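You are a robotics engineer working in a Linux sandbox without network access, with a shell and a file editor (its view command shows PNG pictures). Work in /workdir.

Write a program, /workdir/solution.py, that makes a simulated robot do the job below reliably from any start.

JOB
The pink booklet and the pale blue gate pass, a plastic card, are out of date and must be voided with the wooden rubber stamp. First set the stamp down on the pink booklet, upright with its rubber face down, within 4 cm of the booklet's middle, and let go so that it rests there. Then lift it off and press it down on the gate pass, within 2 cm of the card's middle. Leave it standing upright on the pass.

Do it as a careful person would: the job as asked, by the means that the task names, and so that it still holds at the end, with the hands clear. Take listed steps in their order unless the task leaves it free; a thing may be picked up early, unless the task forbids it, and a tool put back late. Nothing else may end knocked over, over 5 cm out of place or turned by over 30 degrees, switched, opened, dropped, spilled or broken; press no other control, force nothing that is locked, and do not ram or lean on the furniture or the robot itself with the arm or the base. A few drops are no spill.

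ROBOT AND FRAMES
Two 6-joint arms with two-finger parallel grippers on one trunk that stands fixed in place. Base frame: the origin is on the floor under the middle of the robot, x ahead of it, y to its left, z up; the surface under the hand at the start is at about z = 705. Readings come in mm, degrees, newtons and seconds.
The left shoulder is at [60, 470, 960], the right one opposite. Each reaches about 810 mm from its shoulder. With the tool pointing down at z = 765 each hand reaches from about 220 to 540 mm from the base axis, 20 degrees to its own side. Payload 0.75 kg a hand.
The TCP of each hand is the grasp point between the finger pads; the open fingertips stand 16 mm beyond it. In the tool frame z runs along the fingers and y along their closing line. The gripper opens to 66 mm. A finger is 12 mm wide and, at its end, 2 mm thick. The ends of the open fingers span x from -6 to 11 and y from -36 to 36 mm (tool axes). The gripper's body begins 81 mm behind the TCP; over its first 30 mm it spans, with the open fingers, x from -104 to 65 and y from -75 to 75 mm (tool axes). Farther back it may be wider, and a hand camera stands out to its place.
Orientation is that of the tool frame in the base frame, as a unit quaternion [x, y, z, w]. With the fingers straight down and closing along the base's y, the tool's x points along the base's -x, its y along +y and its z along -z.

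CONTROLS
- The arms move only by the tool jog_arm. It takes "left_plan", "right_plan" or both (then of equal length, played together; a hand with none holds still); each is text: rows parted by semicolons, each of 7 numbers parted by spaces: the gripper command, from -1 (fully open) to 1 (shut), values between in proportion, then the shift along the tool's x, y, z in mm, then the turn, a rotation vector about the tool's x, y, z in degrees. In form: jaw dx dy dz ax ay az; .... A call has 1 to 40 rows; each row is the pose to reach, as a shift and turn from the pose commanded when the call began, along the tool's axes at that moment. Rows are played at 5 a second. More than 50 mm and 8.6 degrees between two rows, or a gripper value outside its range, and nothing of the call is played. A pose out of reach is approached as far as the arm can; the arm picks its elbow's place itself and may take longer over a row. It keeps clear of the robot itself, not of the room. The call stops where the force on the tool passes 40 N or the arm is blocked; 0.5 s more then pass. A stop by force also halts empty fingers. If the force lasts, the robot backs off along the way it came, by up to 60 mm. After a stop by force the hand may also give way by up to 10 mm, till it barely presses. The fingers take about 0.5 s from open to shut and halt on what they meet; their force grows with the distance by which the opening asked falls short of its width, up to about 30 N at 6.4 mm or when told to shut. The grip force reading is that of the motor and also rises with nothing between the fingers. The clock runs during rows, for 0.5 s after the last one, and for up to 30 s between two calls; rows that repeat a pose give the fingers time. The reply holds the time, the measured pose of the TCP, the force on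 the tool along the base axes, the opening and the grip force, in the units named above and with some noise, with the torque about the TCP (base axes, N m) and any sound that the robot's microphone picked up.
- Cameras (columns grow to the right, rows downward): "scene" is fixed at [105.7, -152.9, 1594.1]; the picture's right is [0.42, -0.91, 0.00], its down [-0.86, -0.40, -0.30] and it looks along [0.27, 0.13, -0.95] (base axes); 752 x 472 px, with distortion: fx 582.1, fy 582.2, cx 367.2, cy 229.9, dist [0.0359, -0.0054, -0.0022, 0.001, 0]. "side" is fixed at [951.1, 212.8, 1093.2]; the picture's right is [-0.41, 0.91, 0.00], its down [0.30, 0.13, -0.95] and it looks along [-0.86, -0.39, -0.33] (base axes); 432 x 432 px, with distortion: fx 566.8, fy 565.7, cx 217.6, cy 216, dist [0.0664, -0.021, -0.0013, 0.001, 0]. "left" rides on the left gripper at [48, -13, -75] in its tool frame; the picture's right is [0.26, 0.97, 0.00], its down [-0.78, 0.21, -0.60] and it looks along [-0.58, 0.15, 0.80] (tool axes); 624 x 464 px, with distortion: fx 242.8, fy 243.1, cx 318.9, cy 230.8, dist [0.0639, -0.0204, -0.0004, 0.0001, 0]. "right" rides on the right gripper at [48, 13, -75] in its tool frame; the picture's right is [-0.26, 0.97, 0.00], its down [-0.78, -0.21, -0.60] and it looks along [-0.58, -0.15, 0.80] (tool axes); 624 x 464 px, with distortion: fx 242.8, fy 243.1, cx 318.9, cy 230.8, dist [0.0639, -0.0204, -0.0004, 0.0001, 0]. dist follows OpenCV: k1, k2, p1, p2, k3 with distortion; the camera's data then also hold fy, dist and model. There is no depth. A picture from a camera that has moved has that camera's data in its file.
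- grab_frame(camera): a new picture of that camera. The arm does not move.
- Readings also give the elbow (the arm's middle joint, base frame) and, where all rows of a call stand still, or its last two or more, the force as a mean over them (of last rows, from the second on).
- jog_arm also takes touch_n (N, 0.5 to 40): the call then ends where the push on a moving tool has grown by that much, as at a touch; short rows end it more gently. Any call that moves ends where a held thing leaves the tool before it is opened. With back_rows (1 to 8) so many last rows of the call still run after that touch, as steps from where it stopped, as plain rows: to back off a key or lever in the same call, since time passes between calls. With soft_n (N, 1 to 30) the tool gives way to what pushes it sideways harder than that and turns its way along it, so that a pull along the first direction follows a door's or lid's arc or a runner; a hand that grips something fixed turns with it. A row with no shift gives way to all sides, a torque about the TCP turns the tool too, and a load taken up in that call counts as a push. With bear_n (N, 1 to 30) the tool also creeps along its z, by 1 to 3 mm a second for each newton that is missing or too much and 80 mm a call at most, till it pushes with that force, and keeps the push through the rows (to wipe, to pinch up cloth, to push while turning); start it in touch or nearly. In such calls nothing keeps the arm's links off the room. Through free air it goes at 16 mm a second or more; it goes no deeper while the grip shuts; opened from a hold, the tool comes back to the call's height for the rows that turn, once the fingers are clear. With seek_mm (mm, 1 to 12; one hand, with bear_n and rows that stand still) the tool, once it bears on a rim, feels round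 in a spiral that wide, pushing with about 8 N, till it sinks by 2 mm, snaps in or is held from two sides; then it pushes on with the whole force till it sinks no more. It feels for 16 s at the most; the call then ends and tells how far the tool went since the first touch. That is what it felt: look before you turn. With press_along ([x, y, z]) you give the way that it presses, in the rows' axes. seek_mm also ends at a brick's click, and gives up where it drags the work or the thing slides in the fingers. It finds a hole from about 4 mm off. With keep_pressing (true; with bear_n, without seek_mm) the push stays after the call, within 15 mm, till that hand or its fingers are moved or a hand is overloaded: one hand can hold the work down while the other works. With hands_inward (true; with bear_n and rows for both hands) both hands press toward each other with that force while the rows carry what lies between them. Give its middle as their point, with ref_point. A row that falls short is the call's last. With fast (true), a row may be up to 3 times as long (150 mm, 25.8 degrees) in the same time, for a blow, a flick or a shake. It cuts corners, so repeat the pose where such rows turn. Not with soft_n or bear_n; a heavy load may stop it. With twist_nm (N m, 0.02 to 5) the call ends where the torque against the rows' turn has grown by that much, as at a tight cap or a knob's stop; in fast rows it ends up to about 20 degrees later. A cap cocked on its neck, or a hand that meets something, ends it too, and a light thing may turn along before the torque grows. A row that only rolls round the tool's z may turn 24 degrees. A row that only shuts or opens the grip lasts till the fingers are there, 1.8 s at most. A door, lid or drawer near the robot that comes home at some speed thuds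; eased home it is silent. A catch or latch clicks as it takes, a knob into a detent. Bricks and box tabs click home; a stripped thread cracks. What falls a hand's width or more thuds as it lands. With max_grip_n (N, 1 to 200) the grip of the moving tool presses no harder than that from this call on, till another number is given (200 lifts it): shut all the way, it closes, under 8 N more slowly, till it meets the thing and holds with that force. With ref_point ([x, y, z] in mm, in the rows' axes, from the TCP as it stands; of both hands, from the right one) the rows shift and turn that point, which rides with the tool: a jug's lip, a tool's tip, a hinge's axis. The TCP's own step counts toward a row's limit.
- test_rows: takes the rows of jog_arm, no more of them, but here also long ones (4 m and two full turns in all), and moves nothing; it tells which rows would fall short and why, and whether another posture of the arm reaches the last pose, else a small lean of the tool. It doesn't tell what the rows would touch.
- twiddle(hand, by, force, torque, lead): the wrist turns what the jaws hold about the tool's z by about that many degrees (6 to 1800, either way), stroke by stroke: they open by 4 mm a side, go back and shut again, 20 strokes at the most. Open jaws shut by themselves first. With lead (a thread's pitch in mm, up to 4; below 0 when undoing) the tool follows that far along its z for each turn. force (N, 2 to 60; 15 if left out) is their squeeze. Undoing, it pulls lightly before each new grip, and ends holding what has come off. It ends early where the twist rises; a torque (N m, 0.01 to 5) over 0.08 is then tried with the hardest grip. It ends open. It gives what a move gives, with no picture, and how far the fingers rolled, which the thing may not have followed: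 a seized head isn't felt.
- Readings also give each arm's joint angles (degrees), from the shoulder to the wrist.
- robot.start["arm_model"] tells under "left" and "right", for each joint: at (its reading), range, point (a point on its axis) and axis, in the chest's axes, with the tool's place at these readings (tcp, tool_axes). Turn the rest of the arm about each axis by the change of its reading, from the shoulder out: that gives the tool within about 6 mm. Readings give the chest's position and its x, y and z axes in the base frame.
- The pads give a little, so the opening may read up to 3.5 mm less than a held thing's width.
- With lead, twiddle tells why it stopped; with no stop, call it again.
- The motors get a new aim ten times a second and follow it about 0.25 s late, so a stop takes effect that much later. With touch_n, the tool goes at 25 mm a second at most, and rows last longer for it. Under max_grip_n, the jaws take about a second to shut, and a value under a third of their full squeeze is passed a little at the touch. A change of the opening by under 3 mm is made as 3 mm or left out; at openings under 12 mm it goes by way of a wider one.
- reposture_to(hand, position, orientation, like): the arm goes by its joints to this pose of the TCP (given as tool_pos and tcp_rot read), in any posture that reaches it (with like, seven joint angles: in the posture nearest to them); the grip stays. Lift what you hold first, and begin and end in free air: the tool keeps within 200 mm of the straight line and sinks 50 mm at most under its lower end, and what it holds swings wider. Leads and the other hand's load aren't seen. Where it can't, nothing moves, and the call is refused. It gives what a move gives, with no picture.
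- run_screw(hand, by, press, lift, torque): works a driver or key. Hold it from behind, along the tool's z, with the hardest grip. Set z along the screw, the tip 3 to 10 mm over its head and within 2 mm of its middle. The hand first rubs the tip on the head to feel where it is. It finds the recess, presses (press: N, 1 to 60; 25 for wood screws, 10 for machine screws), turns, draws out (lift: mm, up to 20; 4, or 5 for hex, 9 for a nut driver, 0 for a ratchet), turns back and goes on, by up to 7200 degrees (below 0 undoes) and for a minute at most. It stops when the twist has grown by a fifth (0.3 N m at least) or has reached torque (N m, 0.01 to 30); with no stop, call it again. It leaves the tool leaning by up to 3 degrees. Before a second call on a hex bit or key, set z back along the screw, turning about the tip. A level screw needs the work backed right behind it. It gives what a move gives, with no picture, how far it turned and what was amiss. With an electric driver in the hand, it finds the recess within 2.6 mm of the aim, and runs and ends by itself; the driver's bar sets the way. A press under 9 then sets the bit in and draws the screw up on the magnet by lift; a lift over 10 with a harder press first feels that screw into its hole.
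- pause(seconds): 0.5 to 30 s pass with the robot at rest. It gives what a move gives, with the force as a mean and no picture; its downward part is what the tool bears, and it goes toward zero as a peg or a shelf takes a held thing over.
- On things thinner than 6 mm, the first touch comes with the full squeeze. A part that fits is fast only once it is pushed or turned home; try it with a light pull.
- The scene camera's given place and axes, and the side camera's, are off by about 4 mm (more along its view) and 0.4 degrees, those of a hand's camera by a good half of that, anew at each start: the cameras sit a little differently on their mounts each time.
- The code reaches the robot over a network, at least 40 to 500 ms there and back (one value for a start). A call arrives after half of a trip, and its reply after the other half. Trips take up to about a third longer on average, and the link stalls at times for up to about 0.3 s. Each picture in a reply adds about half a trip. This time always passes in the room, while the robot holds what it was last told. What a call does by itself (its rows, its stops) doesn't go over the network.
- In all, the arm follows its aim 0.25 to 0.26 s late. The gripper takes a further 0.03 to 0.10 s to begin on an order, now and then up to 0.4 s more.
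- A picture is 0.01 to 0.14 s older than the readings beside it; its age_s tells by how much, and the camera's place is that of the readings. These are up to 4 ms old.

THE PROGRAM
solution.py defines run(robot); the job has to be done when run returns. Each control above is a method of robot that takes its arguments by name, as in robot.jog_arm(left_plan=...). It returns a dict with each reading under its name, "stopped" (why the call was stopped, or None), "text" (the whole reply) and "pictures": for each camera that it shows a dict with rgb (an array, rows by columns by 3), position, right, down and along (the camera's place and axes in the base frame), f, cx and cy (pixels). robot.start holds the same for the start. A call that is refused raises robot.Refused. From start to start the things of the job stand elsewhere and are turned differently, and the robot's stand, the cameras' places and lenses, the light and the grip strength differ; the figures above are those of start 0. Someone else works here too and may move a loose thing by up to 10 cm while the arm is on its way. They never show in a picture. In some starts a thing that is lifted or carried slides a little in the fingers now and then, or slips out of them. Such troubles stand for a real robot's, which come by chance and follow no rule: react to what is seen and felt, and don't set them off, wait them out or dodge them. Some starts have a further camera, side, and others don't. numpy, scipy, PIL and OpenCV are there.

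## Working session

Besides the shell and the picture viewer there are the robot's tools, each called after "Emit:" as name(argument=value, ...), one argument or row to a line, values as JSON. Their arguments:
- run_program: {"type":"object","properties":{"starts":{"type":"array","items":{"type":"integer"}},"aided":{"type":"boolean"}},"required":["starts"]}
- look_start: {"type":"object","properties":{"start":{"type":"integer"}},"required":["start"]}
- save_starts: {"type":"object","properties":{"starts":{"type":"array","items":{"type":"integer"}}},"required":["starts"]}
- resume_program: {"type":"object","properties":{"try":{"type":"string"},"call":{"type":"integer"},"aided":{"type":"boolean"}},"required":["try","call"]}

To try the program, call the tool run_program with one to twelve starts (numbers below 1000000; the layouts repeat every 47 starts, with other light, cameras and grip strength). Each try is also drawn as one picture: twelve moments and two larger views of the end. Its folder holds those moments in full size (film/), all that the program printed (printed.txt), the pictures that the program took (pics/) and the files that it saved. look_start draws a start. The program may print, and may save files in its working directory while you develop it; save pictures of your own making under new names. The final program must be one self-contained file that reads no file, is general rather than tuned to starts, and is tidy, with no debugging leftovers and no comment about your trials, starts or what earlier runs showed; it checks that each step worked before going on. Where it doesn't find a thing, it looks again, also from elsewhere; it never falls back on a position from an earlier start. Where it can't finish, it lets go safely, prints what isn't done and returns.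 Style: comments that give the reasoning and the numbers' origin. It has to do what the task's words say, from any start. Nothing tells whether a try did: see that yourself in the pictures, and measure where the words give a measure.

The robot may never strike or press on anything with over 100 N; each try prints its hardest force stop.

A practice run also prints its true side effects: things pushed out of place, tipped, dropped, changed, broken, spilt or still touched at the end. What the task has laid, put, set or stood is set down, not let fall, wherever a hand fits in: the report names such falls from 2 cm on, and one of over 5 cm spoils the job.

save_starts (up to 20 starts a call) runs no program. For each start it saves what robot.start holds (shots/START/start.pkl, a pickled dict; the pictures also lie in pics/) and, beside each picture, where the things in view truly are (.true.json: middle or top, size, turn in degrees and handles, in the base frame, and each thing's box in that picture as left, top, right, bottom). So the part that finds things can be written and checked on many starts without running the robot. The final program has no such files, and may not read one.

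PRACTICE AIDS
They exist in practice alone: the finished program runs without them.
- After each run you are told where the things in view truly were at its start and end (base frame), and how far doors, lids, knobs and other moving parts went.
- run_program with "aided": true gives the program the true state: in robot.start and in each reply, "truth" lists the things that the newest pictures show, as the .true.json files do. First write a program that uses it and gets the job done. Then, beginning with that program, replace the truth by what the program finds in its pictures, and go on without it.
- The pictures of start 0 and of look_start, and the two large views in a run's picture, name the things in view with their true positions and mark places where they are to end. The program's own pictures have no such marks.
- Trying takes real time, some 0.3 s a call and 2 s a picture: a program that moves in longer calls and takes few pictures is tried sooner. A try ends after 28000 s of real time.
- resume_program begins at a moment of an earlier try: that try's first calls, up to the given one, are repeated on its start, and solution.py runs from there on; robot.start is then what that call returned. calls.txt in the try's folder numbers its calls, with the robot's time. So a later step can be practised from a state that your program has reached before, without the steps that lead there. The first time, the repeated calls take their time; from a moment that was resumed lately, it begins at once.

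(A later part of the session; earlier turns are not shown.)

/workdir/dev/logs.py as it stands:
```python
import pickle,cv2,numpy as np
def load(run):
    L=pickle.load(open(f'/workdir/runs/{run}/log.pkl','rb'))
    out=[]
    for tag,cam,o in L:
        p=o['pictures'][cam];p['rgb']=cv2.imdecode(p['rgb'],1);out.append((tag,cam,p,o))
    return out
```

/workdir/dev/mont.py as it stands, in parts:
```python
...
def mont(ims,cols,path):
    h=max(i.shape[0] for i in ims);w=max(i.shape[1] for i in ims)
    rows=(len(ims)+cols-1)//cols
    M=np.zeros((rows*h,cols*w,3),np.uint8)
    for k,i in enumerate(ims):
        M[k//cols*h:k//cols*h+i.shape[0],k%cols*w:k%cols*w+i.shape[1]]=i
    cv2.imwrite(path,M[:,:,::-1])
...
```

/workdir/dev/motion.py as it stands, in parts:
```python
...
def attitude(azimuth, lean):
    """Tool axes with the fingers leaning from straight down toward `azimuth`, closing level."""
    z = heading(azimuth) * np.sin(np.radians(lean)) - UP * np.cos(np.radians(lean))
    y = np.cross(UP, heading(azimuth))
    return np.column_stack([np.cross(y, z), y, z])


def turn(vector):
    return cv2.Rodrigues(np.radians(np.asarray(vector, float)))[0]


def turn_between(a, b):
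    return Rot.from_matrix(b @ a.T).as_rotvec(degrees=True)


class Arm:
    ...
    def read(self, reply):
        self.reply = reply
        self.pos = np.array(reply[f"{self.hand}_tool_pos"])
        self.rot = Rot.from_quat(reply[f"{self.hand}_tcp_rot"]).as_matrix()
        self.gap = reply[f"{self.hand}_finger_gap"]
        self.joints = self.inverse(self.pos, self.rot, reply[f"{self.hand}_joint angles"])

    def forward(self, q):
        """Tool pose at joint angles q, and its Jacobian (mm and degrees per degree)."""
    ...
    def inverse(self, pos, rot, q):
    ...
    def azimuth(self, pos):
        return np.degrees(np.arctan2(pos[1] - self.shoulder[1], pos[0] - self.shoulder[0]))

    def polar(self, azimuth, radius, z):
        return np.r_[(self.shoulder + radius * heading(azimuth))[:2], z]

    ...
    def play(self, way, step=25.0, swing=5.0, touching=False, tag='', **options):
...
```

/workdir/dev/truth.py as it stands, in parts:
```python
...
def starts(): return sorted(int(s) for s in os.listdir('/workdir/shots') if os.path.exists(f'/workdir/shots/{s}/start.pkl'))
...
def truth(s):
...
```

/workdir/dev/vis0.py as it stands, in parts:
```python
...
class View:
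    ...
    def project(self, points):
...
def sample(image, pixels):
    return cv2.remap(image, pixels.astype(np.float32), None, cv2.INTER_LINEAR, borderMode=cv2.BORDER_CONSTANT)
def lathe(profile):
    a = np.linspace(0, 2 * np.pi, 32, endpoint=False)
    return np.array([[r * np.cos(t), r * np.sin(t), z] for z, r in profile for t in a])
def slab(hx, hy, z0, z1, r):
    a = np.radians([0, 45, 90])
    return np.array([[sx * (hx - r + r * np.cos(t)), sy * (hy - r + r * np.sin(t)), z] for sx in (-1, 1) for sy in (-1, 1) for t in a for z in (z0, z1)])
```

View /workdir/dev/m1.png

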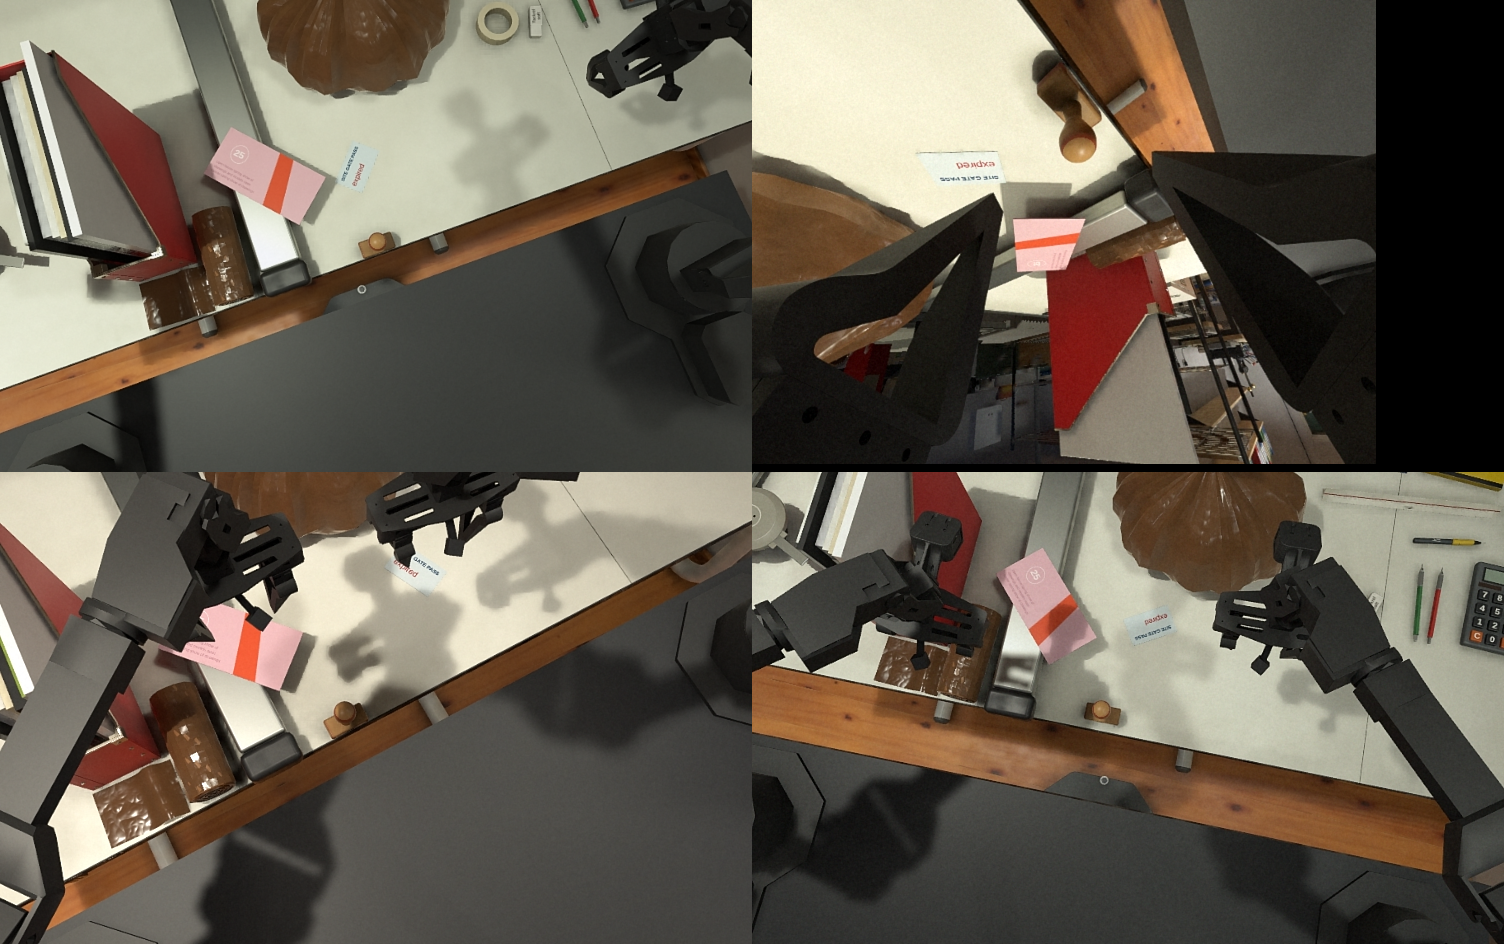

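```bash
cd /workdir/dev; cat > probe.py <<'E'
def run(robot):
    R=Arm(robot,'right')
    def test(way,jaw=-1):
        bp,br,_=R.forward(R.joints+R.lag)
        rows=[[jaw,*(br.T@(p-bp)),*(br.T@turn_between(br,r))] for p,r in way]
        return robot.test_rows(right_plan="; ".join(" ".join(f"{v:.2f}" for v in r) for r in rows))['text']
    out=[]
    R.play([(R.polar(40,420,950),attitude(40,30))],32,7)
    for lean in(20,40,60):
      p0=np.array([330,-30,840.]);R.play([(p0,attitude(R.azimuth(p0),lean))],32,7)
      for y in(40,-60,-180):
        for off in(-20,0,15,30):
          for z,jaw in((762,-1),(762,-.4),(790,-1)):
            if jaw>-1 and off: continue
            lo,hi=170,330;why=''
            for _ in range(6):
                x=(lo+hi)/2;p=np.array([x,y,z]);A=attitude(R.azimuth(p)+off,lean);q=np.array([330,-30,840.])
                t=test([(q,attitude(R.azimuth(q)+off,lean)),(p+[50,0,30],A),(p,A)],jaw)
                if 'every row' in t: hi=x
                else: lo=x;why='B' if 'body' in t else 'P'
            out.append((lean,y,off,z,jaw,hi,why))
    import pickle;pickle.dump(out,open('probe.pkl','wb'))
E
cat motion.py probe.py > ../solution.py
```

```text
(no output)
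```

Emit:
run_program(
  starts=[40],
  aided=true,
)

```text
start 40: the program ran to its end; ended at 61 s after 490 calls; force stops 0; side effects: none; picture: runs/009_start40/film.png
truly, at the start (base frame, mm): rubber stamp middle [261.0, 39.0, 744.0], turned -90.0 degrees; pink booklet middle [438.0, 134.0, 756.0], turned -138.0 degrees; expired gate pass middle [429.0, -174.0, 706.0], turned -155.0 degrees; sketch book middle [468.0, 312.0, 883.0], turned -91.0 degrees; garden catalogue middle [475.0, 326.0, 868.0], turned -91.0 degrees; rural architecture book middle [474.0, 340.0, 860.0], turned -91.0 degrees; bin bag roll middle [332.0, 248.0, 738.0], turned -93.0 degrees; stove catalogue middle [478.0, 353.0, 858.0], turned -91.0 degrees; ironwork catalogue middle [481.0, 364.0, 855.0], turned -91.0 degrees; roof light catalogue middle [483.0, 376.0, 853.0], turned -91.0 degrees; stair catalogue middle [476.0, 388.0, 860.0], turned -91.0 degrees; magazine file middle [468.0, 353.0, 862.0], turned -91.0 degrees; filled bin bag middle [665.0, -115.0, 781.0]; bin bag roll tail middle [295.0, 352.0, 710.0], its own corners [[256.0, 417.0, 705.0], [249.0, 297.0, 710.0], [334.0, 292.0, 708.0], [340.0, 412.0, 705.0]], 96% lying open; drafting machine beam middle [638.0, 158.0, 740.0], slid to 0.0 (shut -420.0, open 20.0); drafting tape middle [580.0, -365.0, 714.0], turned -90.0 degrees
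truly, at the end (base frame, mm): rubber stamp middle [261.0, 39.0, 744.0], turned -90.0 degrees; pink booklet middle [438.0, 134.0, 756.0], turned -138.0 degrees; expired gate pass middle [429.0, -174.0, 706.0], turned -155.0 degrees; sketch book middle [468.0, 312.0, 883.0], turned -91.0 degrees; bin bag roll middle [332.0, 248.0, 738.0], turned -93.0 degrees; garden catalogue middle [475.0, 326.0, 868.0], turned -91.0 degrees; rural architecture book middle [474.0, 340.0, 860.0], turned -91.0 degrees; stove catalogue middle [478.0, 353.0, 858.0], turned -91.0 degrees; filled bin bag middle [665.0, -115.0, 781.0]; ironwork catalogue middle [481.0, 364.0, 855.0], turned -91.0 degrees; roof light catalogue middle [483.0, 376.0, 853.0], turned -91.0 degrees; stair catalogue middle [476.0, 388.0, 860.0], turned -91.0 degrees; magazine file middle [468.0, 353.0, 862.0], turned -91.0 degrees; drafting machine beam middle [638.0, 158.0, 740.0], slid to 0.0 (shut -420.0, open 20.0); bin bag roll tail middle [295.0, 352.0, 710.0], its own corners [[256.0, 417.0, 705.0], [249.0, 297.0, 710.0], [334.0, 292.0, 708.0], [340.0, 412.0, 705.0]], 96% lying open; drafting tape middle [580.0, -365.0, 714.0], turned -90.0 degrees
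truly, parts that move: drafting machine beam slides from -420 (shut) to 20 (open) mm: 0 at the start, 0 to 0 on the way, 0 at the end
```

```bash
cd /workdir/dev; python3 -c "
import pickle,collections
out=pickle.load(open('../runs/009_start40/probe.pkl','rb'))
D=collections.OrderedDict()
for l,y,off,z,j,x,w in out: D.setdefault((l,y),[]).append(f'{off}/{z}/{j}:{x:.0f}{w}'.replace('/-1','').replace('/762',''))
for k,v in D.items(): print(k,*v)
"
```

```text
(20, 40) -20:258B -20/790:248B 0:258B 0/-0.4:258B 0/790:245B 15:252B 15/790:238B 30:240B 30/790:230B
(20, -60) -20:255B -20/790:248B 0:260B 0/-0.4:260B 0/790:245B 15:255B 15/790:240B 30:245B 30/790:230B
(20, -180) -20:258B -20/790:245B 0:258B 0/-0.4:258B 0/790:248B 15:258B 15/790:245B 30:250B 30/790:235B
(40, 40) -20:330P -20/790:330P 0:285P 0/-0.4:285P 0/790:250B 15:330P 15/790:330P 30:330P 30/790:330P
(40, -60) -20:330P -20/790:330P 0:328P 0/-0.4:328P 0/790:292P 15:330P 15/790:330P 30:330P 30/790:330P
(40, -180) -20:330P -20/790:330P 0:322P 0/-0.4:322P 0/790:330P 15:330P 15/790:330P 30:330P 30/790:330P
(60, 40) -20:292B -20/790:290B 0:278B 0/-0.4:278B 0/790:280B 15:258B 15/790:258B 30:238B 30/790:235B
(60, -60) -20:292B -20/790:292B 0:282B 0/-0.4:282B 0/790:285B 15:265B 15/790:265B 30:242B 30/790:242B
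(60, -180) -20:305B -20/790:292B 0:290B 0/-0.4:290B 0/790:290B 15:278B 15/790:278B 30:255B 30/790:255B
```

```bash
cd /workdir/dev; cat > km.py <<'E'
from motion import *;import truth as TR
class Rb: pass
rb=Rb();rb.start=TR.load(0);R=Arm(rb,'right');print(rb.start['arm_model']['right']['range'],R.pivot.round(0).tolist(),R.home[0])
def sol(p,lean,off):
    az=R.azimuth(p);q=R.inverse(p,attitude(az,lean),[az,20,0,110,0,0,0]);q=R.inverse(p,attitude(az,lean),q);q=R.inverse(p,attitude(az,lean),q)
    for o in np.linspace(0,off,12): q=R.inverse(p,attitude(az+o,lean),q)
    return q
for lean in(30,45,60):
  print('lean',lean)
  for r in(250,300,350,450,550,650,720):
    p=R.polar(50,r,766);print(r,sol(p,lean,0)[[1,3,5]].round(0),sol(p,lean,30).round(0))
E
python3 km.py
```

```text
[[-175.0, 175.0], [-104.0, 70.0], [0.0, 0.0], [2.0, 178.0], [-175.0, 175.0], [-105.0, 126.0], [-175.0, 175.0]] [[60.0, -470.0, 912.0], [60.0, -470.0, 960.0], [60.0, -470.0, 960.0], [117.0, -433.0, 1258.0], [270.0, -332.0, 1180.0], [347.0, -281.0, 1141.0], [347.0, -282.0, 1036.0]] [ 345.9 -282.   940.9]
lean 30
250 [ 13. 162. -26.] [ 33.  14.   0. 158. -58. -25.  13.]
300 [ 16. 152. -18.] [ 37.  17.   0. 149. -68. -22.  27.]
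350 [ 19. 142. -11.] [ 39.  21.   0. 139. -81. -19.  44.]
450 [ 28. 120.   1.] [ 42.  30.   0. 117.  64.  20. -97.]
550 [40. 95. 15.] [ 44.  42.   0.  90.  39.  28. -68.]
650 [57. 60. 33.] [ 45.  60.   0.  53.  24.  44. -49.]
720 [81. 11. 55.] [ 46.  81.   0.  11.  18.  58. -39.]
lean 45
250 [ 29. 168. -62.] [ 21.  26.   0. 162. -53. -49.  -8.]
300 [ 25. 159. -49.] [ 28.  25.   0. 153. -53. -44.   2.]
350 [ 25. 150. -40.] [ 33.  26.   0. 144. -56. -39.  12.]
450 [ 31. 129. -24.] [ 38.  33.   0. 123. -69. -31.  33.]
550 [ 40. 105. -10.] [ 41.  42.   0.  99. -92. -27.  62.]
650 [53. 76.  6.] [ 42.  57.   0.  67.  57.  31. -82.]
720 [68. 44. 23.] [ 43.  79.   0.  21.  35.  47. -54.]
lean 60
250 [  54.  168. -102.] [  9.  42.   0. 160. -61. -69. -22.]
300 [ 42. 161. -83.] [ 20.  38.   0. 153. -55. -66. -11.]
350 [ 38. 153. -70.] [ 27.  36.   0. 145. -53. -61.  -1.]
450 [ 37. 133. -51.] [ 34.  39.   0. 126. -54. -50.  14.]
550 [ 43. 111. -35.] [ 38.  46.   0. 103. -63. -41.  31.]
650 [ 54.  84. -18.] [ 40.  58.   0.  74. -82. -34.  58.]
720 [65. 58. -4.] [  41.   73.    0.   42. -108.  -35.   89.]
```

```bash
cd /workdir/dev; cat > vis2.py <<'E'
from vis1 import *
def contrast(rgb, valid, fine=0.7, wide=4.0):
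    log = np.log(rgb + 12)
    tone = np.dstack([0.6 * log.mean(axis=2), log[..., 0] - log[..., 1], log[..., 1] - log[..., 2]])
    valid = valid.astype(np.float32)[..., None]
    def blur(s):
        return cv2.GaussianBlur(tone * valid, (0, 0), s) / (cv2.GaussianBlur(valid, (0, 0), s)[..., None] + 1e-4)
    band = (blur(fine) - blur(wide)) * valid
    return band / np.sqrt((band ** 2).sum(axis=2, keepdims=True) + 0.05 ** 2)

def box(x0, x1, y0, y1):
    return [(x0, y0), (x1, y0), (x1, y1), (x0, y1)]

class Flat:
    def __init__(self, name, half, cell, ground, patches):
        self.name, self.half, self.cell, self.ground, self.patches = name, np.array(half), cell, ground, patches
        self.radius = int(np.hypot(*half) / cell) + 4
        self.cache={}
    def template(self, yaw):
        if yaw in self.cache: return self.cache[yaw]
        n, fine = 2 * self.radius + 1, 4
        spin = turn([0, 0, yaw])[:2, :2]
        def pixels(polygon):
            return np.round(((np.array(polygon) @ spin.T / self.cell + self.radius + 0.5) * fine - 0.5) * 16).astype(np.int32)
        rgb = np.full((n * fine, n * fine, 3), self.ground, np.uint8)
        for colour, polygon in self.patches:
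            cv2.fillPoly(rgb, [pixels(polygon)], colour, shift=4)
        hx, hy = self.half + 2.5 * self.cell
        mask = cv2.fillPoly(np.zeros(rgb.shape[:2], np.uint8), [pixels(box(-hx, hx, -hy, hy))], 1, shift=4)
        rgb, mask = (cv2.resize(a.astype(np.float32), (n, n), interpolation=cv2.INTER_AREA) for a in (rgb, mask))
        self.cache[yaw]=contrast(rgb, np.ones((n, n))) * mask[..., None], mask
        return self.cache[yaw]

CARD = Flat('expired gate pass', (43, 27), 2.0, (205, 205, 190), [((200, 213, 212), box(-43, 43, -27, 27)),
    *(((105, 120, 130), box(a, b, 11.5, 18)) for a, b in ((-35, -16), (-13, 10), (12.5, 35))), ((170, 130, 125), box(-35.5, 7.5, -12, -4))])
BOOKLET = Flat('pink booklet', (95, 47.5), 3.0, (170, 170, 160), [((230, 188, 188), box(-95, 95, -47.5, 47.5)),
    ((232, 95, 52), [(5, 47.5), (32, 47.5), (57.5, -47.5), (23.5, -47.5)])])

def top_view(view, low, high, z, cell):
    x, y = np.meshgrid(*(np.arange(a, b, cell / 2) - cell / 4 for a, b in zip(low, low + np.ceil((high - low) / cell) * cell-1e-6)))
    px = view.project(np.dstack([x, y, np.full_like(x, z)]))
    rgb, seen = (cv2.resize(sample(c, px), None, fx=0.5, fy=0.5, interpolation=cv2.INTER_AREA) for c in (view.rgb, view.clear))
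    return rgb, seen > 0.99

def prep(view):
    g=view.rgb.max(axis=2)
    dark=(g<0.38*np.percentile(g,85))&(np.abs(view.red)<0.25)
    dark=cv2.morphologyEx(dark.astype(np.uint8),cv2.MORPH_OPEN,np.ones((7,7),np.uint8))
    view.clear=1-cv2.dilate(dark,np.ones((5,5),np.uint8)).astype(np.float32)
    return view

def match(view, flat, low, high, z, yaws):
    pad = flat.radius * flat.cell
    rgb, valid = top_view(view, low - pad, high + pad, z, flat.cell)
    image = contrast(rgb, valid)
    power, valid = (image ** 2).sum(axis=2), valid.astype(np.float32)
    best = (-1,);allb=None
    for yaw in yaws:
        pattern, mask = flat.template(yaw)
        own = (pattern ** 2).sum(axis=2)
        seen = cv2.matchTemplate(valid, own, cv2.TM_CCORR)
        score = cv2.matchTemplate(image, pattern, cv2.TM_CCORR) / np.sqrt((cv2.matchTemplate(power, mask, cv2.TM_CCORR) + 0.05 * own.sum()) * (0.75*seen+0.25*own.sum()))
        allb=score if allb is None else np.maximum(allb,score)
        _, top, _, at = cv2.minMaxLoc(score)
        if top > best[0]: best = top, np.r_[low + np.array(at) * flat.cell, z], yaw, seen[at[1],at[0]]/own.sum()
    at=((best[1][:2]-low)/flat.cell).round().astype(int);allb=allb.copy();cv2.circle(allb,tuple(map(int,at)),int(25/flat.cell),0,-1)
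    return *best,allb.max()
def find_flat(view,flat,z):
    s,p,yaw,seen,second=match(view,flat,np.array([230.,-480]),np.array([660.,300]),z,range(0,360,10))
    s,p,yaw,seen,_=match(view,flat,p[:2]-8,p[:2]+8,z,range(yaw-6,yaw+7,2))
    return s,p,yaw,seen,second
if __name__=='__main__':
    import truth as TR,logs,time,sys
    items=[(s,TR.load(s)['pictures'][sys.argv[1]],TR.truth(s)) for s in TR.starts() if sys.argv[1] in TR.load(s)['pictures']]
    if sys.argv[1]=='scene':
      for r in ['007_start10','007_start26','007_start4','007_start5','005_start3']:
        t,c,p,o=logs.load(r)[0];items.append((r[4:],p,o['T']))
    from multiprocessing import Pool
    def one(it):
        cv2.setNumThreads(1)
        s,p,T=it;v=prep(View(p));out=[]
        for f,z in((BOOKLET,757),(CARD,706)):
            sc,pos,yaw,seen,sec=find_flat(v,f,z);t=T[f.name];e=np.linalg.norm((pos-t['centre'])[:2])
            out.append((sc,sec,seen,e,(yaw-t['yaw']+180)%360-180))
        return s,out
    t0=time.time();res=Pool(8).map(one,items);print(time.time()-t0)
    for k in(0,1):
        good=sorted((o[k][0],s,o[k]) for s,o in res if o[k][3]<20);bad=sorted((o[k][0],s,o[k]) for s,o in res if o[k][3]>=20)
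        f=lambda L:' | '.join('%s: %.2f %.2f v%.1f e%.0f y%.0f'%(s,*o) for _,s,o in L)
        print(len(good),'median',np.median([g[0] for g in good]).round(2),'max second',max(g[2][1] for g in good).round(2),'max yaw',max(abs(g[2][4]) for g in good));print(' worst good',f(good[:8]));print(' bad',f(bad[::-1][:14]))
E
nproc; python3 vis2.py scene
```

```text
2
25.29886484146118
60 median 0.74 max second 0.64 max yaw 2.0
 worst good start5: 0.49 0.45 v1.0 e5 y0 | 5: 0.49 0.39 v1.0 e5 y0 | 58: 0.55 0.44 v0.9 e9 y0 | 28: 0.55 0.43 v0.8 e7 y0 | 7: 0.56 0.41 v0.6 e5 y0 | 14: 0.56 0.40 v1.0 e10 y0 | 39: 0.58 0.49 v0.6 e4 y0 | 4: 0.60 0.40 v0.5 e2 y0
 bad 15: 0.41 0.40 v1.0 e391 y-52
58 median 0.79 max second 0.59 max yaw 2.0
 worst good 58: 0.47 0.44 v0.8 e8 y-2 | 3: 0.52 0.38 v0.7 e3 y1 | 12: 0.54 0.44 v0.8 e2 y0 | 39: 0.55 0.47 v1.0 e6 y0 | 25: 0.59 0.43 v1.0 e6 y2 | 26: 0.59 0.44 v1.0 e7 y0 | 38: 0.60 0.42 v0.9 e9 y-1 | 59: 0.60 0.41 v1.0 e3 y2
 bad 55: 0.50 0.44 v0.4 e172 y26 | 18: 0.48 0.44 v0.2 e246 y135 | 21: 0.47 0.46 v0.4 e162 y-83
```

```bash
cd /workdir/dev; cat > tune2.py <<'E'
import vis2,sys,truth as TR,logs
from vis2 import *
from multiprocessing import Pool
items=[(s,TR.load(s)['pictures']['scene'],TR.truth(s)) for s in (5,15,58,28,7,14,39,4,3,12,25,26,38,59,0,1,2,6,8,9)]
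for r in ['007_start10','007_start5']:
    t,c,p,o=logs.load(r)[0];items.append((r[4:],p,o['T']))
V=[prep(View(p)) for s,p,T in items]
def mk(wl,e1,e2,wy,fine,wide):
  def contrast(rgb, valid):
    log = np.log(rgb + 12)
    tone = np.dstack([log.mean(axis=2), log[..., 0] - log[..., 1], wy*(log[..., 1] - log[..., 2])])
    valid = valid.astype(np.float32)[..., None]
    def blur(s):
        return cv2.GaussianBlur(tone * valid, (0, 0), s) / (cv2.GaussianBlur(valid, (0, 0), s)[..., None] + 1e-4)
    band = (blur(fine) - blur(wide)) * valid
    l=band[...,:1];c=band[...,1:]
    return np.dstack([wl*l/np.sqrt(l**2+e1**2),c / np.sqrt((c ** 2).sum(axis=2, keepdims=True) + e2 ** 2+(0.15*l)**2)])
  return contrast
def one(par):
    cv2.setNumThreads(1);vis2.contrast=mk(*par);CARD.cache={};BOOKLET.cache={};txt=str(par)
    for f,z in((BOOKLET,757),(CARD,706)):
        M=[]
        for v,(s,p,T) in zip(V,items):
            sc,pos,yaw,seen,sec=find_flat(v,f,z);t=T[f.name];e=np.linalg.norm((pos-t['centre'])[:2])
            if e>20: sec=sc;sc=match(v,f,np.array(t['centre'][:2])-10,np.array(t['centre'][:2])+10,z,[int(t['yaw'])])[0]
            M.append((sc-sec,sc,sec,s))
        M.sort(key=lambda m:m[0]);txt+='\n   med margin %.2f '%np.median([m[0] for m in M])+' '.join('%s:%.2f/%.2f'%(m[3],m[1],m[2]) for m in M[:5])+' maxsec %.2f'%max(m[2] for m in M)
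    return txt
for t in Pool(2).imap(one,eval(sys.argv[1])): print(t)
E
python3 tune2.py "[(.6,.06,.03,1,.7,4),(.6,.06,.015,1,.7,4),(.4,.06,.02,.7,.7,4),(.6,.06,.02,.7,.7,2.5),(.8,.1,.02,.7,.7,2.5),(.6,.04,.012,.7,.7,2)]"
```

```text
(0.6, 0.06, 0.03, 1, 0.7, 4)
   med margin 0.21 15:0.26/0.40 start5:0.47/0.49 5:0.49/0.42 58:0.56/0.48 39:0.62/0.52 maxsec 0.62
   med margin 0.31 39:0.54/0.54 start10:0.61/0.40 58:0.62/0.40 12:0.60/0.37 25:0.72/0.47 maxsec 0.56
(0.6, 0.06, 0.015, 1, 0.7, 4)
   med margin 0.24 15:0.22/0.37 start5:0.47/0.41 58:0.53/0.45 5:0.48/0.40 39:0.62/0.50 maxsec 0.59
   med margin 0.33 39:0.56/0.55 start10:0.61/0.39 12:0.60/0.38 15:0.65/0.43 58:0.62/0.39 maxsec 0.56
(0.4, 0.06, 0.02, 0.7, 0.7, 4)
   med margin 0.24 15:0.15/0.41 start5:0.43/0.45 5:0.45/0.42 58:0.54/0.48 39:0.63/0.52 maxsec 0.61
   med margin 0.33 39:0.52/0.59 start10:0.53/0.43 12:0.60/0.42 15:0.67/0.48 58:0.67/0.43 maxsec 0.59
(0.6, 0.06, 0.02, 0.7, 0.7, 2.5)
   med margin 0.21 15:0.18/0.35 start5:0.40/0.44 5:0.43/0.38 39:0.57/0.49 58:0.54/0.46 maxsec 0.61
   med margin 0.34 39:0.50/0.54 start10:0.55/0.36 15:0.66/0.42 58:0.62/0.37 12:0.61/0.36 maxsec 0.54
(0.8, 0.1, 0.02, 0.7, 0.7, 2.5)
   med margin 0.21 15:0.17/0.35 start5:0.39/0.45 5:0.41/0.39 39:0.56/0.49 58:0.53/0.45 maxsec 0.61
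   med margin 0.34 39:0.49/0.51 start10:0.54/0.34 58:0.62/0.37 15:0.66/0.41 59:0.68/0.41 maxsec 0.54
(0.6, 0.04, 0.012, 0.7, 0.7, 2)
   med margin 0.22 15:0.17/0.32 start5:0.41/0.36 39:0.54/0.45 58:0.52/0.43 5:0.42/0.33 maxsec 0.57
   med margin 0.35 39:0.50/0.51 start10:0.54/0.32 15:0.62/0.39 58:0.59/0.33 12:0.60/0.31 maxsec 0.51
```

```bash
cd /workdir/dev; python3 -c "
from logs import *;from mont import mont;from vis0 import *
ims=[];h=[]
for r in ['007_start10','007_start5']:
  for t,c,p,o in load(r):
    if c=='scene' and t in('bk_hover','cd_far','cd_hover','cd_back'):
        v=View(p);u=v.project(np.array(o['T']['rubber stamp']['centre'],float)).astype(int);im=np.pad(p['rgb'],((100,100),(100,100),(0,0)))[u[1]+20:u[1]+180,u[0]+20:u[0]+180];ims.append(cv2.resize(im,None,fx=2,fy=2,interpolation=cv2.INTER_CUBIC))
    if c=='right' and t in('bk_far','bk_hover','cd_far','cd_hover'): h.append(cv2.resize(p['rgb'],(320,238),interpolation=cv2.INTER_AREA))
mont(ims+h,4,'m1.png')"
```

```text
(no output)
```

View /workdir/dev/m1.png

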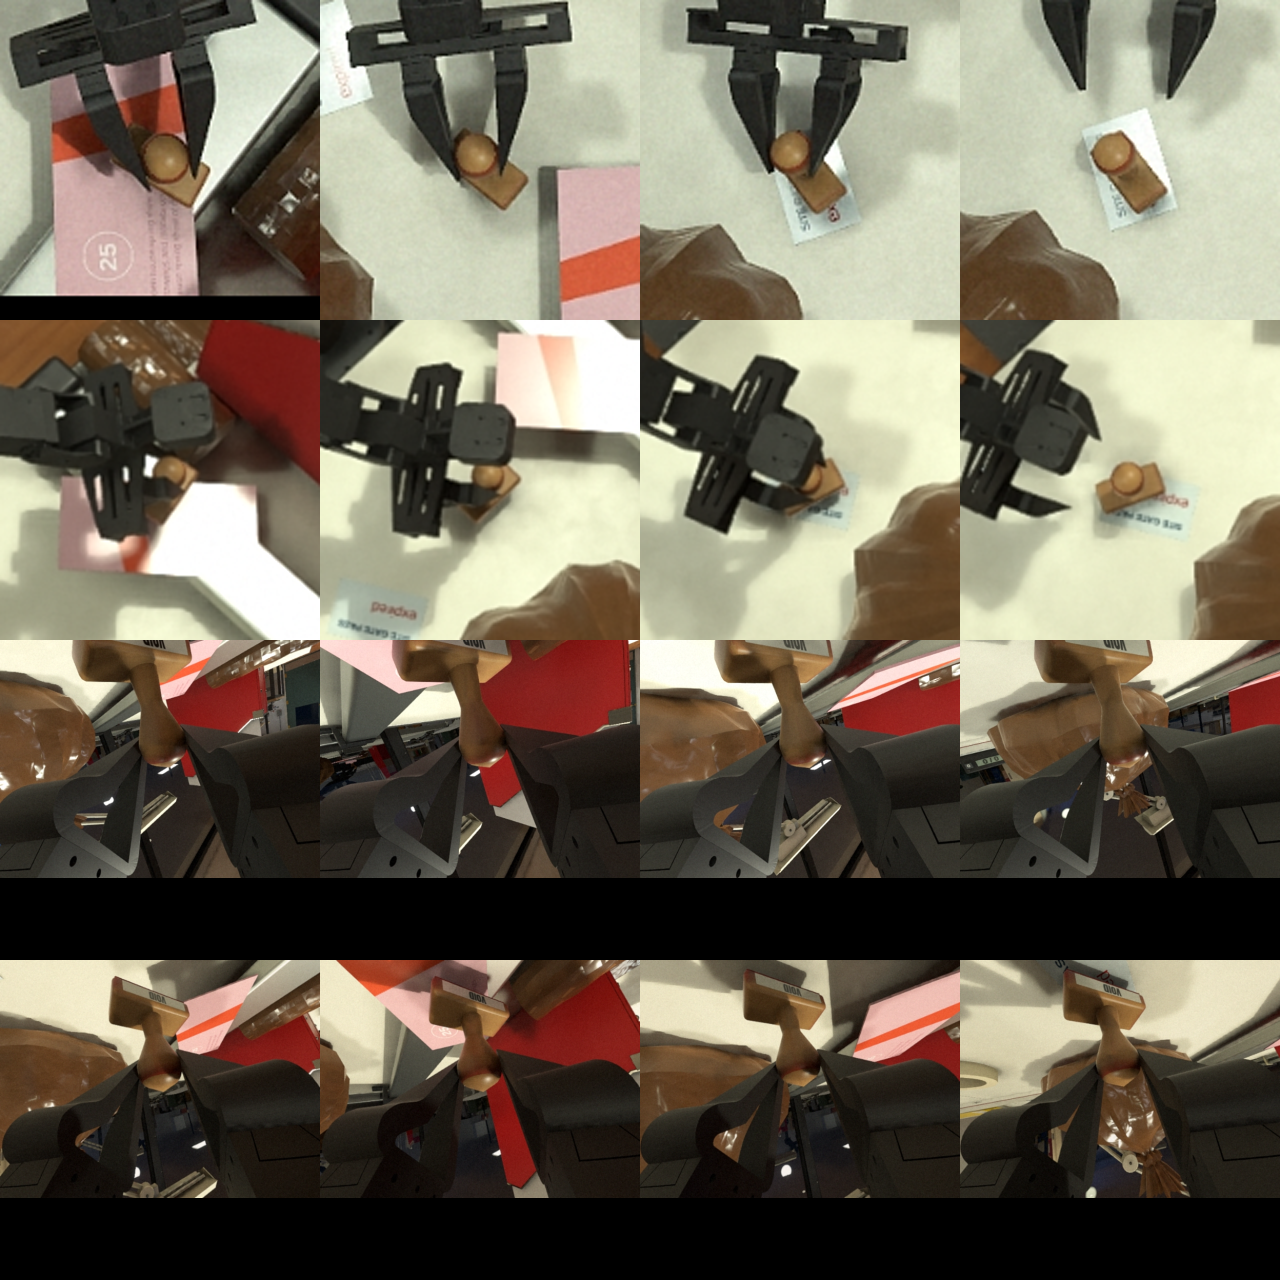

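```bash
cd /workdir/dev; cat > vis3.py <<'E'
from vis2 import *
PAINT=[((70,30,28),slab(30,15,0,4,1)),((95,66,36),PARTS[0]),((150,105,55),slab(29,14,16.5,17,2)),((105,70,38),lathe([(18,8.6),(36,7.2)])),
 ((105,70,38),lathe([(36,7.2),(46,11.5),(54,14.8),(60,16)])),((140,55,35),lathe([(63,15.9),(67,15.2)])),((165,112,62),lathe([(68,14.6),(73,9.8),(78,0)]))]
def match_stamp(view,rot,foot,span):
    centre=foot+rot@[0,0,39];p0=view.project(centre)
    scale=min(1.0,np.linalg.norm(centre-view.origin)/view.lens['f']/1.4)
    parts=[(np.linalg.norm(p.mean(0)@rot.T+foot-view.origin),c,view.project(p@rot.T+foot)*scale) for c,p in PAINT]
    a=np.vstack([p[2] for p in parts]);lo=np.floor(a.min(0))-5;size=(np.ceil(a.max(0))+6-lo).astype(int)
    rgba=np.full((size[1],size[0],4),(200,200,185,0),np.uint8)
    for _,c,px in sorted(parts,key=lambda p:-p[0]):
        cv2.fillConvexPoly(rgba,cv2.convexHull(np.round((px-lo)*16).astype(np.int32)),(*c,255),cv2.LINE_AA,4)
    mask=cv2.dilate(rgba[...,3],np.ones((7,7),np.uint8)).astype(np.float32)/255
    pattern=contrast(rgba[...,:3].astype(np.float32),np.ones(mask.shape))*mask[...,None]
    if not hasattr(view,'feat'): view.feat=contrast(view.rgb,view.clear>0.5);view.power=(view.feat**2).sum(2)
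    R=int(span*view.lens['f']/np.linalg.norm(centre-view.origin)*scale)+1
    px=np.dstack(np.meshgrid(np.arange(size[0]+2*R)+lo[0]-R,np.arange(size[1]+2*R)+lo[1]-R))/scale
    image,power,valid=(sample(c,px) for c in(view.feat,view.power,view.clear))
    own=(pattern**2).sum(2);seen=cv2.matchTemplate(valid,own,cv2.TM_CCORR)
    score=cv2.matchTemplate(image,pattern,cv2.TM_CCORR)/np.sqrt((cv2.matchTemplate(power,mask,cv2.TM_CCORR)+0.05*own.sum())*(0.75*seen+0.25*own.sum()))
    _,top,_,at=cv2.minMaxLoc(score)
    J=np.stack([view.project(centre+e)-p0 for e in np.eye(3)[:2]],1)
    return top,rot,foot+np.r_[np.linalg.solve(J,(np.array(at)-R)/scale),0]
RESTS={'up':(np.eye(3),39,180),'side':(turn([90,0,0]),16,360),'end':(turn([0,107,0]),22,360)}
def rest(kind,yaw,xy,z):
    r,h,_=RESTS[kind];rot=turn([0,0,yaw])@r
    return rot,np.r_[xy,z+h]-rot@[0,0,39]
def find_stamp(view,z=705,kinds=RESTS):
    low=np.array([230.,-480]);x,y=np.meshgrid(np.arange(230,660,3.),np.arange(-480,300,3.))
    w=sample(view.wood,view.project(np.dstack([x,y,x*0+z+30])))
    blob=cv2.GaussianBlur(w,(0,0),4)-0.8*cv2.GaussianBlur(w,(0,0),12)
    res=[]
    for _ in range(10):
        _,top,_,at=cv2.minMaxLoc(blob);cv2.circle(blob,at,12,-1,-1)
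        xy=low+3*np.array(at)
        b=max(((match_stamp(view,*rest(k,yaw,xy,z),22),k,yaw) for k in kinds for yaw in range(0,RESTS[k][2],30)),key=lambda t:t[0][0])
        (s,rot,foot),k,yaw=b;xy=(foot+rot@[0,0,39])[:2]
        (s,rot,foot),yaw=max(((match_stamp(view,*rest(k,yy,xy,z),5),yy) for yy in range(yaw-15,yaw+16,5)),key=lambda t:t[0][0])
        res.append((s,foot+rot@[0,0,39],k,yaw,_))
    return sorted(res,key=lambda r:-r[0])
if __name__=='__main__':
    import truth as TR,logs,time,sys
    items=[(s,TR.load(s)['pictures'][sys.argv[1]],TR.truth(s)) for s in TR.starts() if sys.argv[1] in TR.load(s)['pictures']]
    if sys.argv[1]=='scene':
      for r in ['007_start10','007_start26','007_start4','007_start5','005_start3']:
        for t,c,p,o in logs.load(r):
            if c=='scene' and t in('survey','end','cd_back','cd_hover','cd_far','bk_far','bk_hover','bk_back'): items.append((r[9:]+t,p,o['T']))
    from multiprocessing import Pool
    def one(it):
        cv2.setNumThreads(1)
        s,p,T=it;v=prep(View(p));t=T['rubber stamp'];res=find_stamp(v,t['foot_top_z'][0])
        e=[np.linalg.norm((r[1]-t['centre'])[:2]) for r in res];r=res[0]
        sec=max([q[0] for q,d in zip(res,e) if d>40]+[0]);ok=e[0]<20 and (r[2]=='up')==(t['tilt']<30)
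        return ok,r[0],'%s: %.2f %.2f %s e%.0f y%.0f'%(s,r[0],sec,r[2],e[0],(r[3]-t['yaw']+90)%180-90),sec
    t0=time.time();res=Pool(2).map(one,items);print(time.time()-t0,len(res))
    res.sort(key=lambda r:r[1]);print('good',' | '.join([r[2] for r in res if r[0]][:16]));print('bad',' | '.join(r[2] for r in res if not r[0]));print(np.median([r[1] for r in res]),max(r[3] for r in res))
E
python3 vis3.py scene
```

```text
52.9860954284668 84
good 40: 0.44 0.39 up e5 y0 | 10bk_back: 0.44 0.43 up e2 y-1 | 43: 0.47 0.45 up e8 y5 | 3: 0.47 0.30 up e2 y5 | 0: 0.48 0.43 up e2 y5 | 19: 0.49 0.37 up e9 y0 | 25: 0.49 0.43 up e6 y0 | 33: 0.49 0.36 up e9 y0 | 34: 0.50 0.44 up e5 y-5 | 11: 0.50 0.35 up e7 y5 | 31: 0.51 0.42 up e4 y0 | 24: 0.52 0.44 up e2 y0 | 13: 0.52 0.36 up e6 y0 | 3survey: 0.52 0.36 up e2 y0 | 3end: 0.53 0.37 up e3 y-1 | 50: 0.54 0.44 up e11 y10
bad 3cd_far: 0.31 0.31 side e432 y-5 | 3bk_far: 0.33 0.33 end e250 y-17 | 3bk_back: 0.34 0.34 side e219 y-17 | 3bk_hover: 0.34 0.34 end e246 y-17 | 3cd_hover: 0.36 0.36 end e352 y-41 | 3cd_back: 0.37 0.37 end e354 y-41 | 10cd_hover: 0.38 0.38 up e230 y11 | 10: 0.39 0.39 up e237 y0 | 10cd_back: 0.39 0.39 up e221 y10 | 10bk_hover: 0.40 0.40 up e360 y-10 | 52: 0.41 0.41 up e247 y-90 | 59: 0.42 0.42 side e91 y0 | 5bk_far: 0.42 0.42 up e234 y-2 | 45: 0.43 0.43 end e118 y0 | 5bk_hover: 0.43 0.43 up e388 y-10 | 5cd_far: 0.44 0.44 up e271 y1 | 5cd_hover: 0.44 0.44 up e234 y16 | 10cd_far: 0.44 0.44 up e359 y-2 | 5bk_back: 0.44 0.44 up e397 y-10 | 35: 0.49 0.49 up e204 y0 | 41: 0.51 0.51 up e191 y0 | 1: 0.53 0.53 up e61 y0 | 26: 0.55 0.55 up e71 y0 | 26survey: 0.55 0.55 up e71 y0 | 26end: 0.56 0.56 up e71 y0
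0.5503206849098206 0.5592289566993713
```

```bash
cd /workdir/dev; cat > t3.py <<'E'
from vis3 import *;import truth as TR,logs;from mont import mont
items=[(s,TR.load(s)['pictures']['scene'],TR.truth(s)) for s in (40,43,3,0,19,25,52,59,45,35,41,1,26,10,15,14,5,8)]
for r,tags in(('007_start4',['end']),('005_start3',['cd_far','bk_back']),('007_start10',['bk_back','cd_back','cd_far'])):
    items+=[(t,p,o['T']) for t,c,p,o in logs.load(r) if c=='scene' and t in tags]
ims=[]
for s,p,T in items:
    v=prep(View(p));u=v.project(np.array(T['rubber stamp']['centre'],float)).astype(int)
    im=np.pad(p['rgb'],((35,35),(35,35),(0,0)))[u[1]:u[1]+70,u[0]:u[0]+70];im=cv2.resize(im,(160,160),interpolation=cv2.INTER_CUBIC);cv2.putText(im,str(s),(2,14),0,.5,(255,255,0));ims.append(im)
mont(ims,8,'m1.png')
E
python3 t3.py
```

```text
(no output)
```

View /workdir/dev/m1.png

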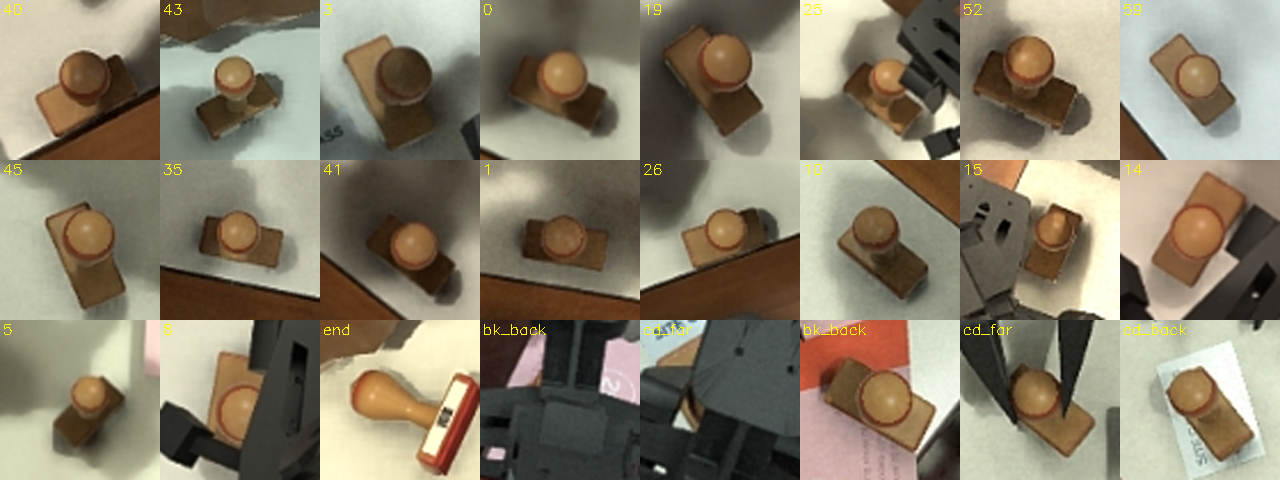

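```bash
cd /workdir/dev; python3 - <<'E'
s=open('vis3.py').read()
a=s.index('PAINT=');b=s.index('RESTS=')
s=s[:a]+'''def match_stamp(view,rot,foot,span):
    centre=foot+rot@[0,0,39];p0=view.project(centre)
    pixel=np.linalg.norm(centre-view.origin)/view.lens['f']
    scale=pixel/1.2
    parts=[view.project(p@rot.T+foot)*scale for p in PARTS]
    a=np.vstack(parts);lo=np.floor(a.min(0))-8;size=(np.ceil(a.max(0))+9-lo).astype(int)
    inside=np.zeros(size[::-1],np.uint8)
    for px in parts:
        cv2.fillConvexPoly(inside,cv2.convexHull(np.round((px-lo)*16).astype(np.int32)),1,8,4)
    ring=cv2.dilate(inside,cv2.getStructuringElement(cv2.MORPH_ELLIPSE,(15,15)))-cv2.dilate(inside,np.ones((3,3),np.uint8))
    R=int(span/1.2)+1
    px=np.dstack(np.meshgrid(np.arange(size[0]+2*R)+lo[0]-R,np.arange(size[1]+2*R)+lo[1]-R))/scale
    wood,valid=sample(view.wood2,px),sample(view.clear2,px)
    def mean(zone,prior):
        zone=zone.astype(np.float32)/zone.sum()
        return (cv2.matchTemplate(wood*valid,zone,cv2.TM_CCORR)+0.15*prior)/(cv2.matchTemplate(valid,zone,cv2.TM_CCORR)+0.15)
    score=1.15*(mean(inside,0.2)-mean(ring,0.2))
    _,top,_,at=cv2.minMaxLoc(score)
    J=np.stack([view.project(centre+e)-p0 for e in np.eye(3)[:2]],1)
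    return top,rot,foot+np.r_[np.linalg.solve(J,(np.array(at)-R)/scale),0]
def prep2(view):
    prep(view)
    view.wood2=view.wood*np.clip((0.85-view.red)/0.2,0.3,1)
    g=view.rgb.max(axis=2)
    view.clear2=1-((g<0.38*np.percentile(g,85))&(view.wood<0.3)).astype(np.float32)
    return view
'''+s[b:]
s=s.replace("v=prep(View(p))","v=prep2(View(p))").replace("w=sample(view.wood,","w=sample(view.wood2,").replace(",'007_start5','005_start3']",",'007_start5']")
s=s.replace("blob=cv2.GaussianBlur(w,(0,0),4)-0.8*cv2.GaussianBlur(w,(0,0),12)","blob=cv2.GaussianBlur(w,(0,0),3)-0.8*cv2.GaussianBlur(w,(0,0),8)").replace("range(10)","range(14)")
s=s.replace("(r[3]-t['yaw']+90)%180-90)","(r[3]-t['yaw']+90)%180-90)+' #%d'%r[4]")
open('vis3.py','w').write(s)
E
python3 vis3.py scene
```

```text
multiprocessing.pool.RemoteTraceback: 
"""
Traceback (most recent call last):
  File "/workdir/dev/vis3.py", line 55, in one
    s,p,T=it;v=prep2(View(p));t=T['rubber stamp'];res=find_stamp(v,t['foot_top_z'][0])
                                                      ~~~~~~~~~~^^^^^^^^^^^^^^^^^^^^^^
  File "/workdir/dev/vis3.py", line 40, in find_stamp
    b=max(((match_stamp(view,*rest(k,yaw,xy,z),22),k,yaw) for k in kinds for yaw in range(0,RESTS[k][2],30)),key=lambda t:t[0][0])
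  File "/workdir/dev/vis3.py", line 40, in <genexpr>
    b=max(((match_stamp(view,*rest(k,yaw,xy,z),22),k,yaw) for k in kinds for yaw in range(0,RESTS[k][2],30)),key=lambda t:t[0][0])
            ~~~~~~~~~~~^^^^^^^^^^^^^^^^^^^^^^^^^^^
  File "/workdir/dev/vis3.py", line 18, in match_stamp
    score=1.15*(mean(inside,0.2)-mean(ring,0.2))
                ~~~~^^^^^^^^^^^^
  File "/workdir/dev/vis3.py", line 17, in mean
    return (cv2.matchTemplate(wood*valid,zone,cv2.TM_CCORR)+0.15*prior)/(cv2.matchTemplate(valid,zone,cv2.TM_CCORR)+0.15)
            ~~~~~~~~~~~~~~~~~^^^^^^^^^^^^^^^^^^^^^^^^^^^^^^
cv2.error: OpenCV(4.12.0) /io/opencv/modules/imgproc/src/templmatch.cpp:1168: error: (-215:Assertion failed) (depth == CV_8U || depth == CV_32F) && type == _templ.type() && _img.dims() <= 2 in function 'matchTemplate'

"""

The above exception was the direct cause of the following exception:

Traceback (most recent call last):
  File "/workdir/dev/vis3.py", line 59, in <module>
    t0=time.time();res=Pool(2).map(one,items);print(time.time()-t0,len(res))
                       ~~~~~~~~~~~^^^^^^^^^^^
cv2.error: OpenCV(4.12.0) /io/opencv/modules/imgproc/src/templmatch.cpp:1168: error: (-215:Assertion failed) (depth == CV_8U || depth == CV_32F) && type == _templ.type() && _img.dims() <= 2 in function 'matchTemplate'
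```

```bash
cd /workdir/dev; sed -i 's|zone=zone.astype(np.float32)/zone.sum()|zone=np.float32(zone/zone.sum())|' vis3.py; python3 vis3.py scene
```

```text
multiprocessing.pool.RemoteTraceback: 
"""
Traceback (most recent call last):
  File "/workdir/dev/vis3.py", line 58, in one
    return ok,r[0],'%s: %.2f %.2f %s e%.0f y%.0f'%(s,r[0],sec,r[2],e[0],(r[3]-t['yaw']+90)%180-90)+' #%d'%r[4],sec
                                                                                                   ~~~~~~^~~~~
TypeError: not all arguments converted during string formatting
"""

The above exception was the direct cause of the following exception:

Traceback (most recent call last):
  File "/workdir/dev/vis3.py", line 59, in <module>
    t0=time.time();res=Pool(2).map(one,items);print(time.time()-t0,len(res))
                       ~~~~~~~~~~~^^^^^^^^^^^
TypeError: not all arguments converted during string formatting
```

```bash
cd /workdir/dev; sed -i 's|for _ in range(14)|for n in range(14)|; s|k,yaw,_))|k,yaw,n))|' vis3.py; python3 vis3.py scene 2>&1 | tail -5
```

```text
58.56743001937866 76
good 8: 0.46 0.32 up e7 y5 #5 | 18: 0.50 0.39 up e7 y5 #3 | 20: 0.50 0.47 up e9 y10 #0 | 10end: 0.51 0.46 up e2 y5 #2 | 5bk_far: 0.52 0.49 up e7 y-2 #4 | 46: 0.53 0.40 up e2 y-5 #0 | 10bk_hover: 0.53 0.51 up e3 y5 #2 | 42: 0.53 0.51 up e3 y5 #1 | 28: 0.53 0.49 up e10 y5 #5 | 49: 0.53 0.49 up e2 y-5 #3 | 14: 0.54 0.40 up e7 y0 #0 | 10survey: 0.55 0.47 up e2 y-10 #0 | 15: 0.56 0.32 up e10 y-5 #7 | 29: 0.57 0.53 up e10 y-10 #3 | 22: 0.57 0.39 up e5 y5 #1 | 32: 0.57 0.44 up e9 y-5 #1
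bad 39: 0.46 0.46 up e316 y85 #2 | 5survey: 0.47 0.47 end e399 y0 #6 | 4end: 0.47 0.47 up e290 y81 #12 | 5end: 0.48 0.48 end e563 y29 #7 | 5cd_back: 0.49 0.49 end e562 y24 #6 | 5bk_hover: 0.49 0.49 up e203 y80 #0 | 5cd_hover: 0.49 0.49 end e556 y16 #3 | 5bk_back: 0.50 0.50 up e214 y10 #0 | 5cd_far: 0.50 0.50 end e404 y6 #1 | 10bk_back: 0.51 0.51 up e115 y64 #1 | 59: 0.52 0.52 side e152 y-85 #0 | 21: 0.56 0.56 up e332 y80 #6 | 26: 0.57 0.57 up e161 y0 #0 | 26survey: 0.57 0.57 up e161 y0 #0 | 26end: 0.58 0.58 up e161 y0 #0 | 10: 0.58 0.58 up e416 y75 #1 | 10cd_back: 0.58 0.58 end e250 y-40 #8 | 40: 0.59 0.59 up e271 y0 #11 | 51: 0.61 0.61 up e286 y75 #0 | 35: 0.61 0.61 up e206 y0 #3 | 6: 0.61 0.61 up e296 y0 #6 | 45: 0.62 0.62 end e89 y-5 #4 | 1: 0.62 0.62 up e62 y0 #4 | 54: 0.64 0.64 up e292 y75 #1 | 24: 0.64 0.64 up e267 y75 #3
0.5874350070953369 0.6387252807617188
```

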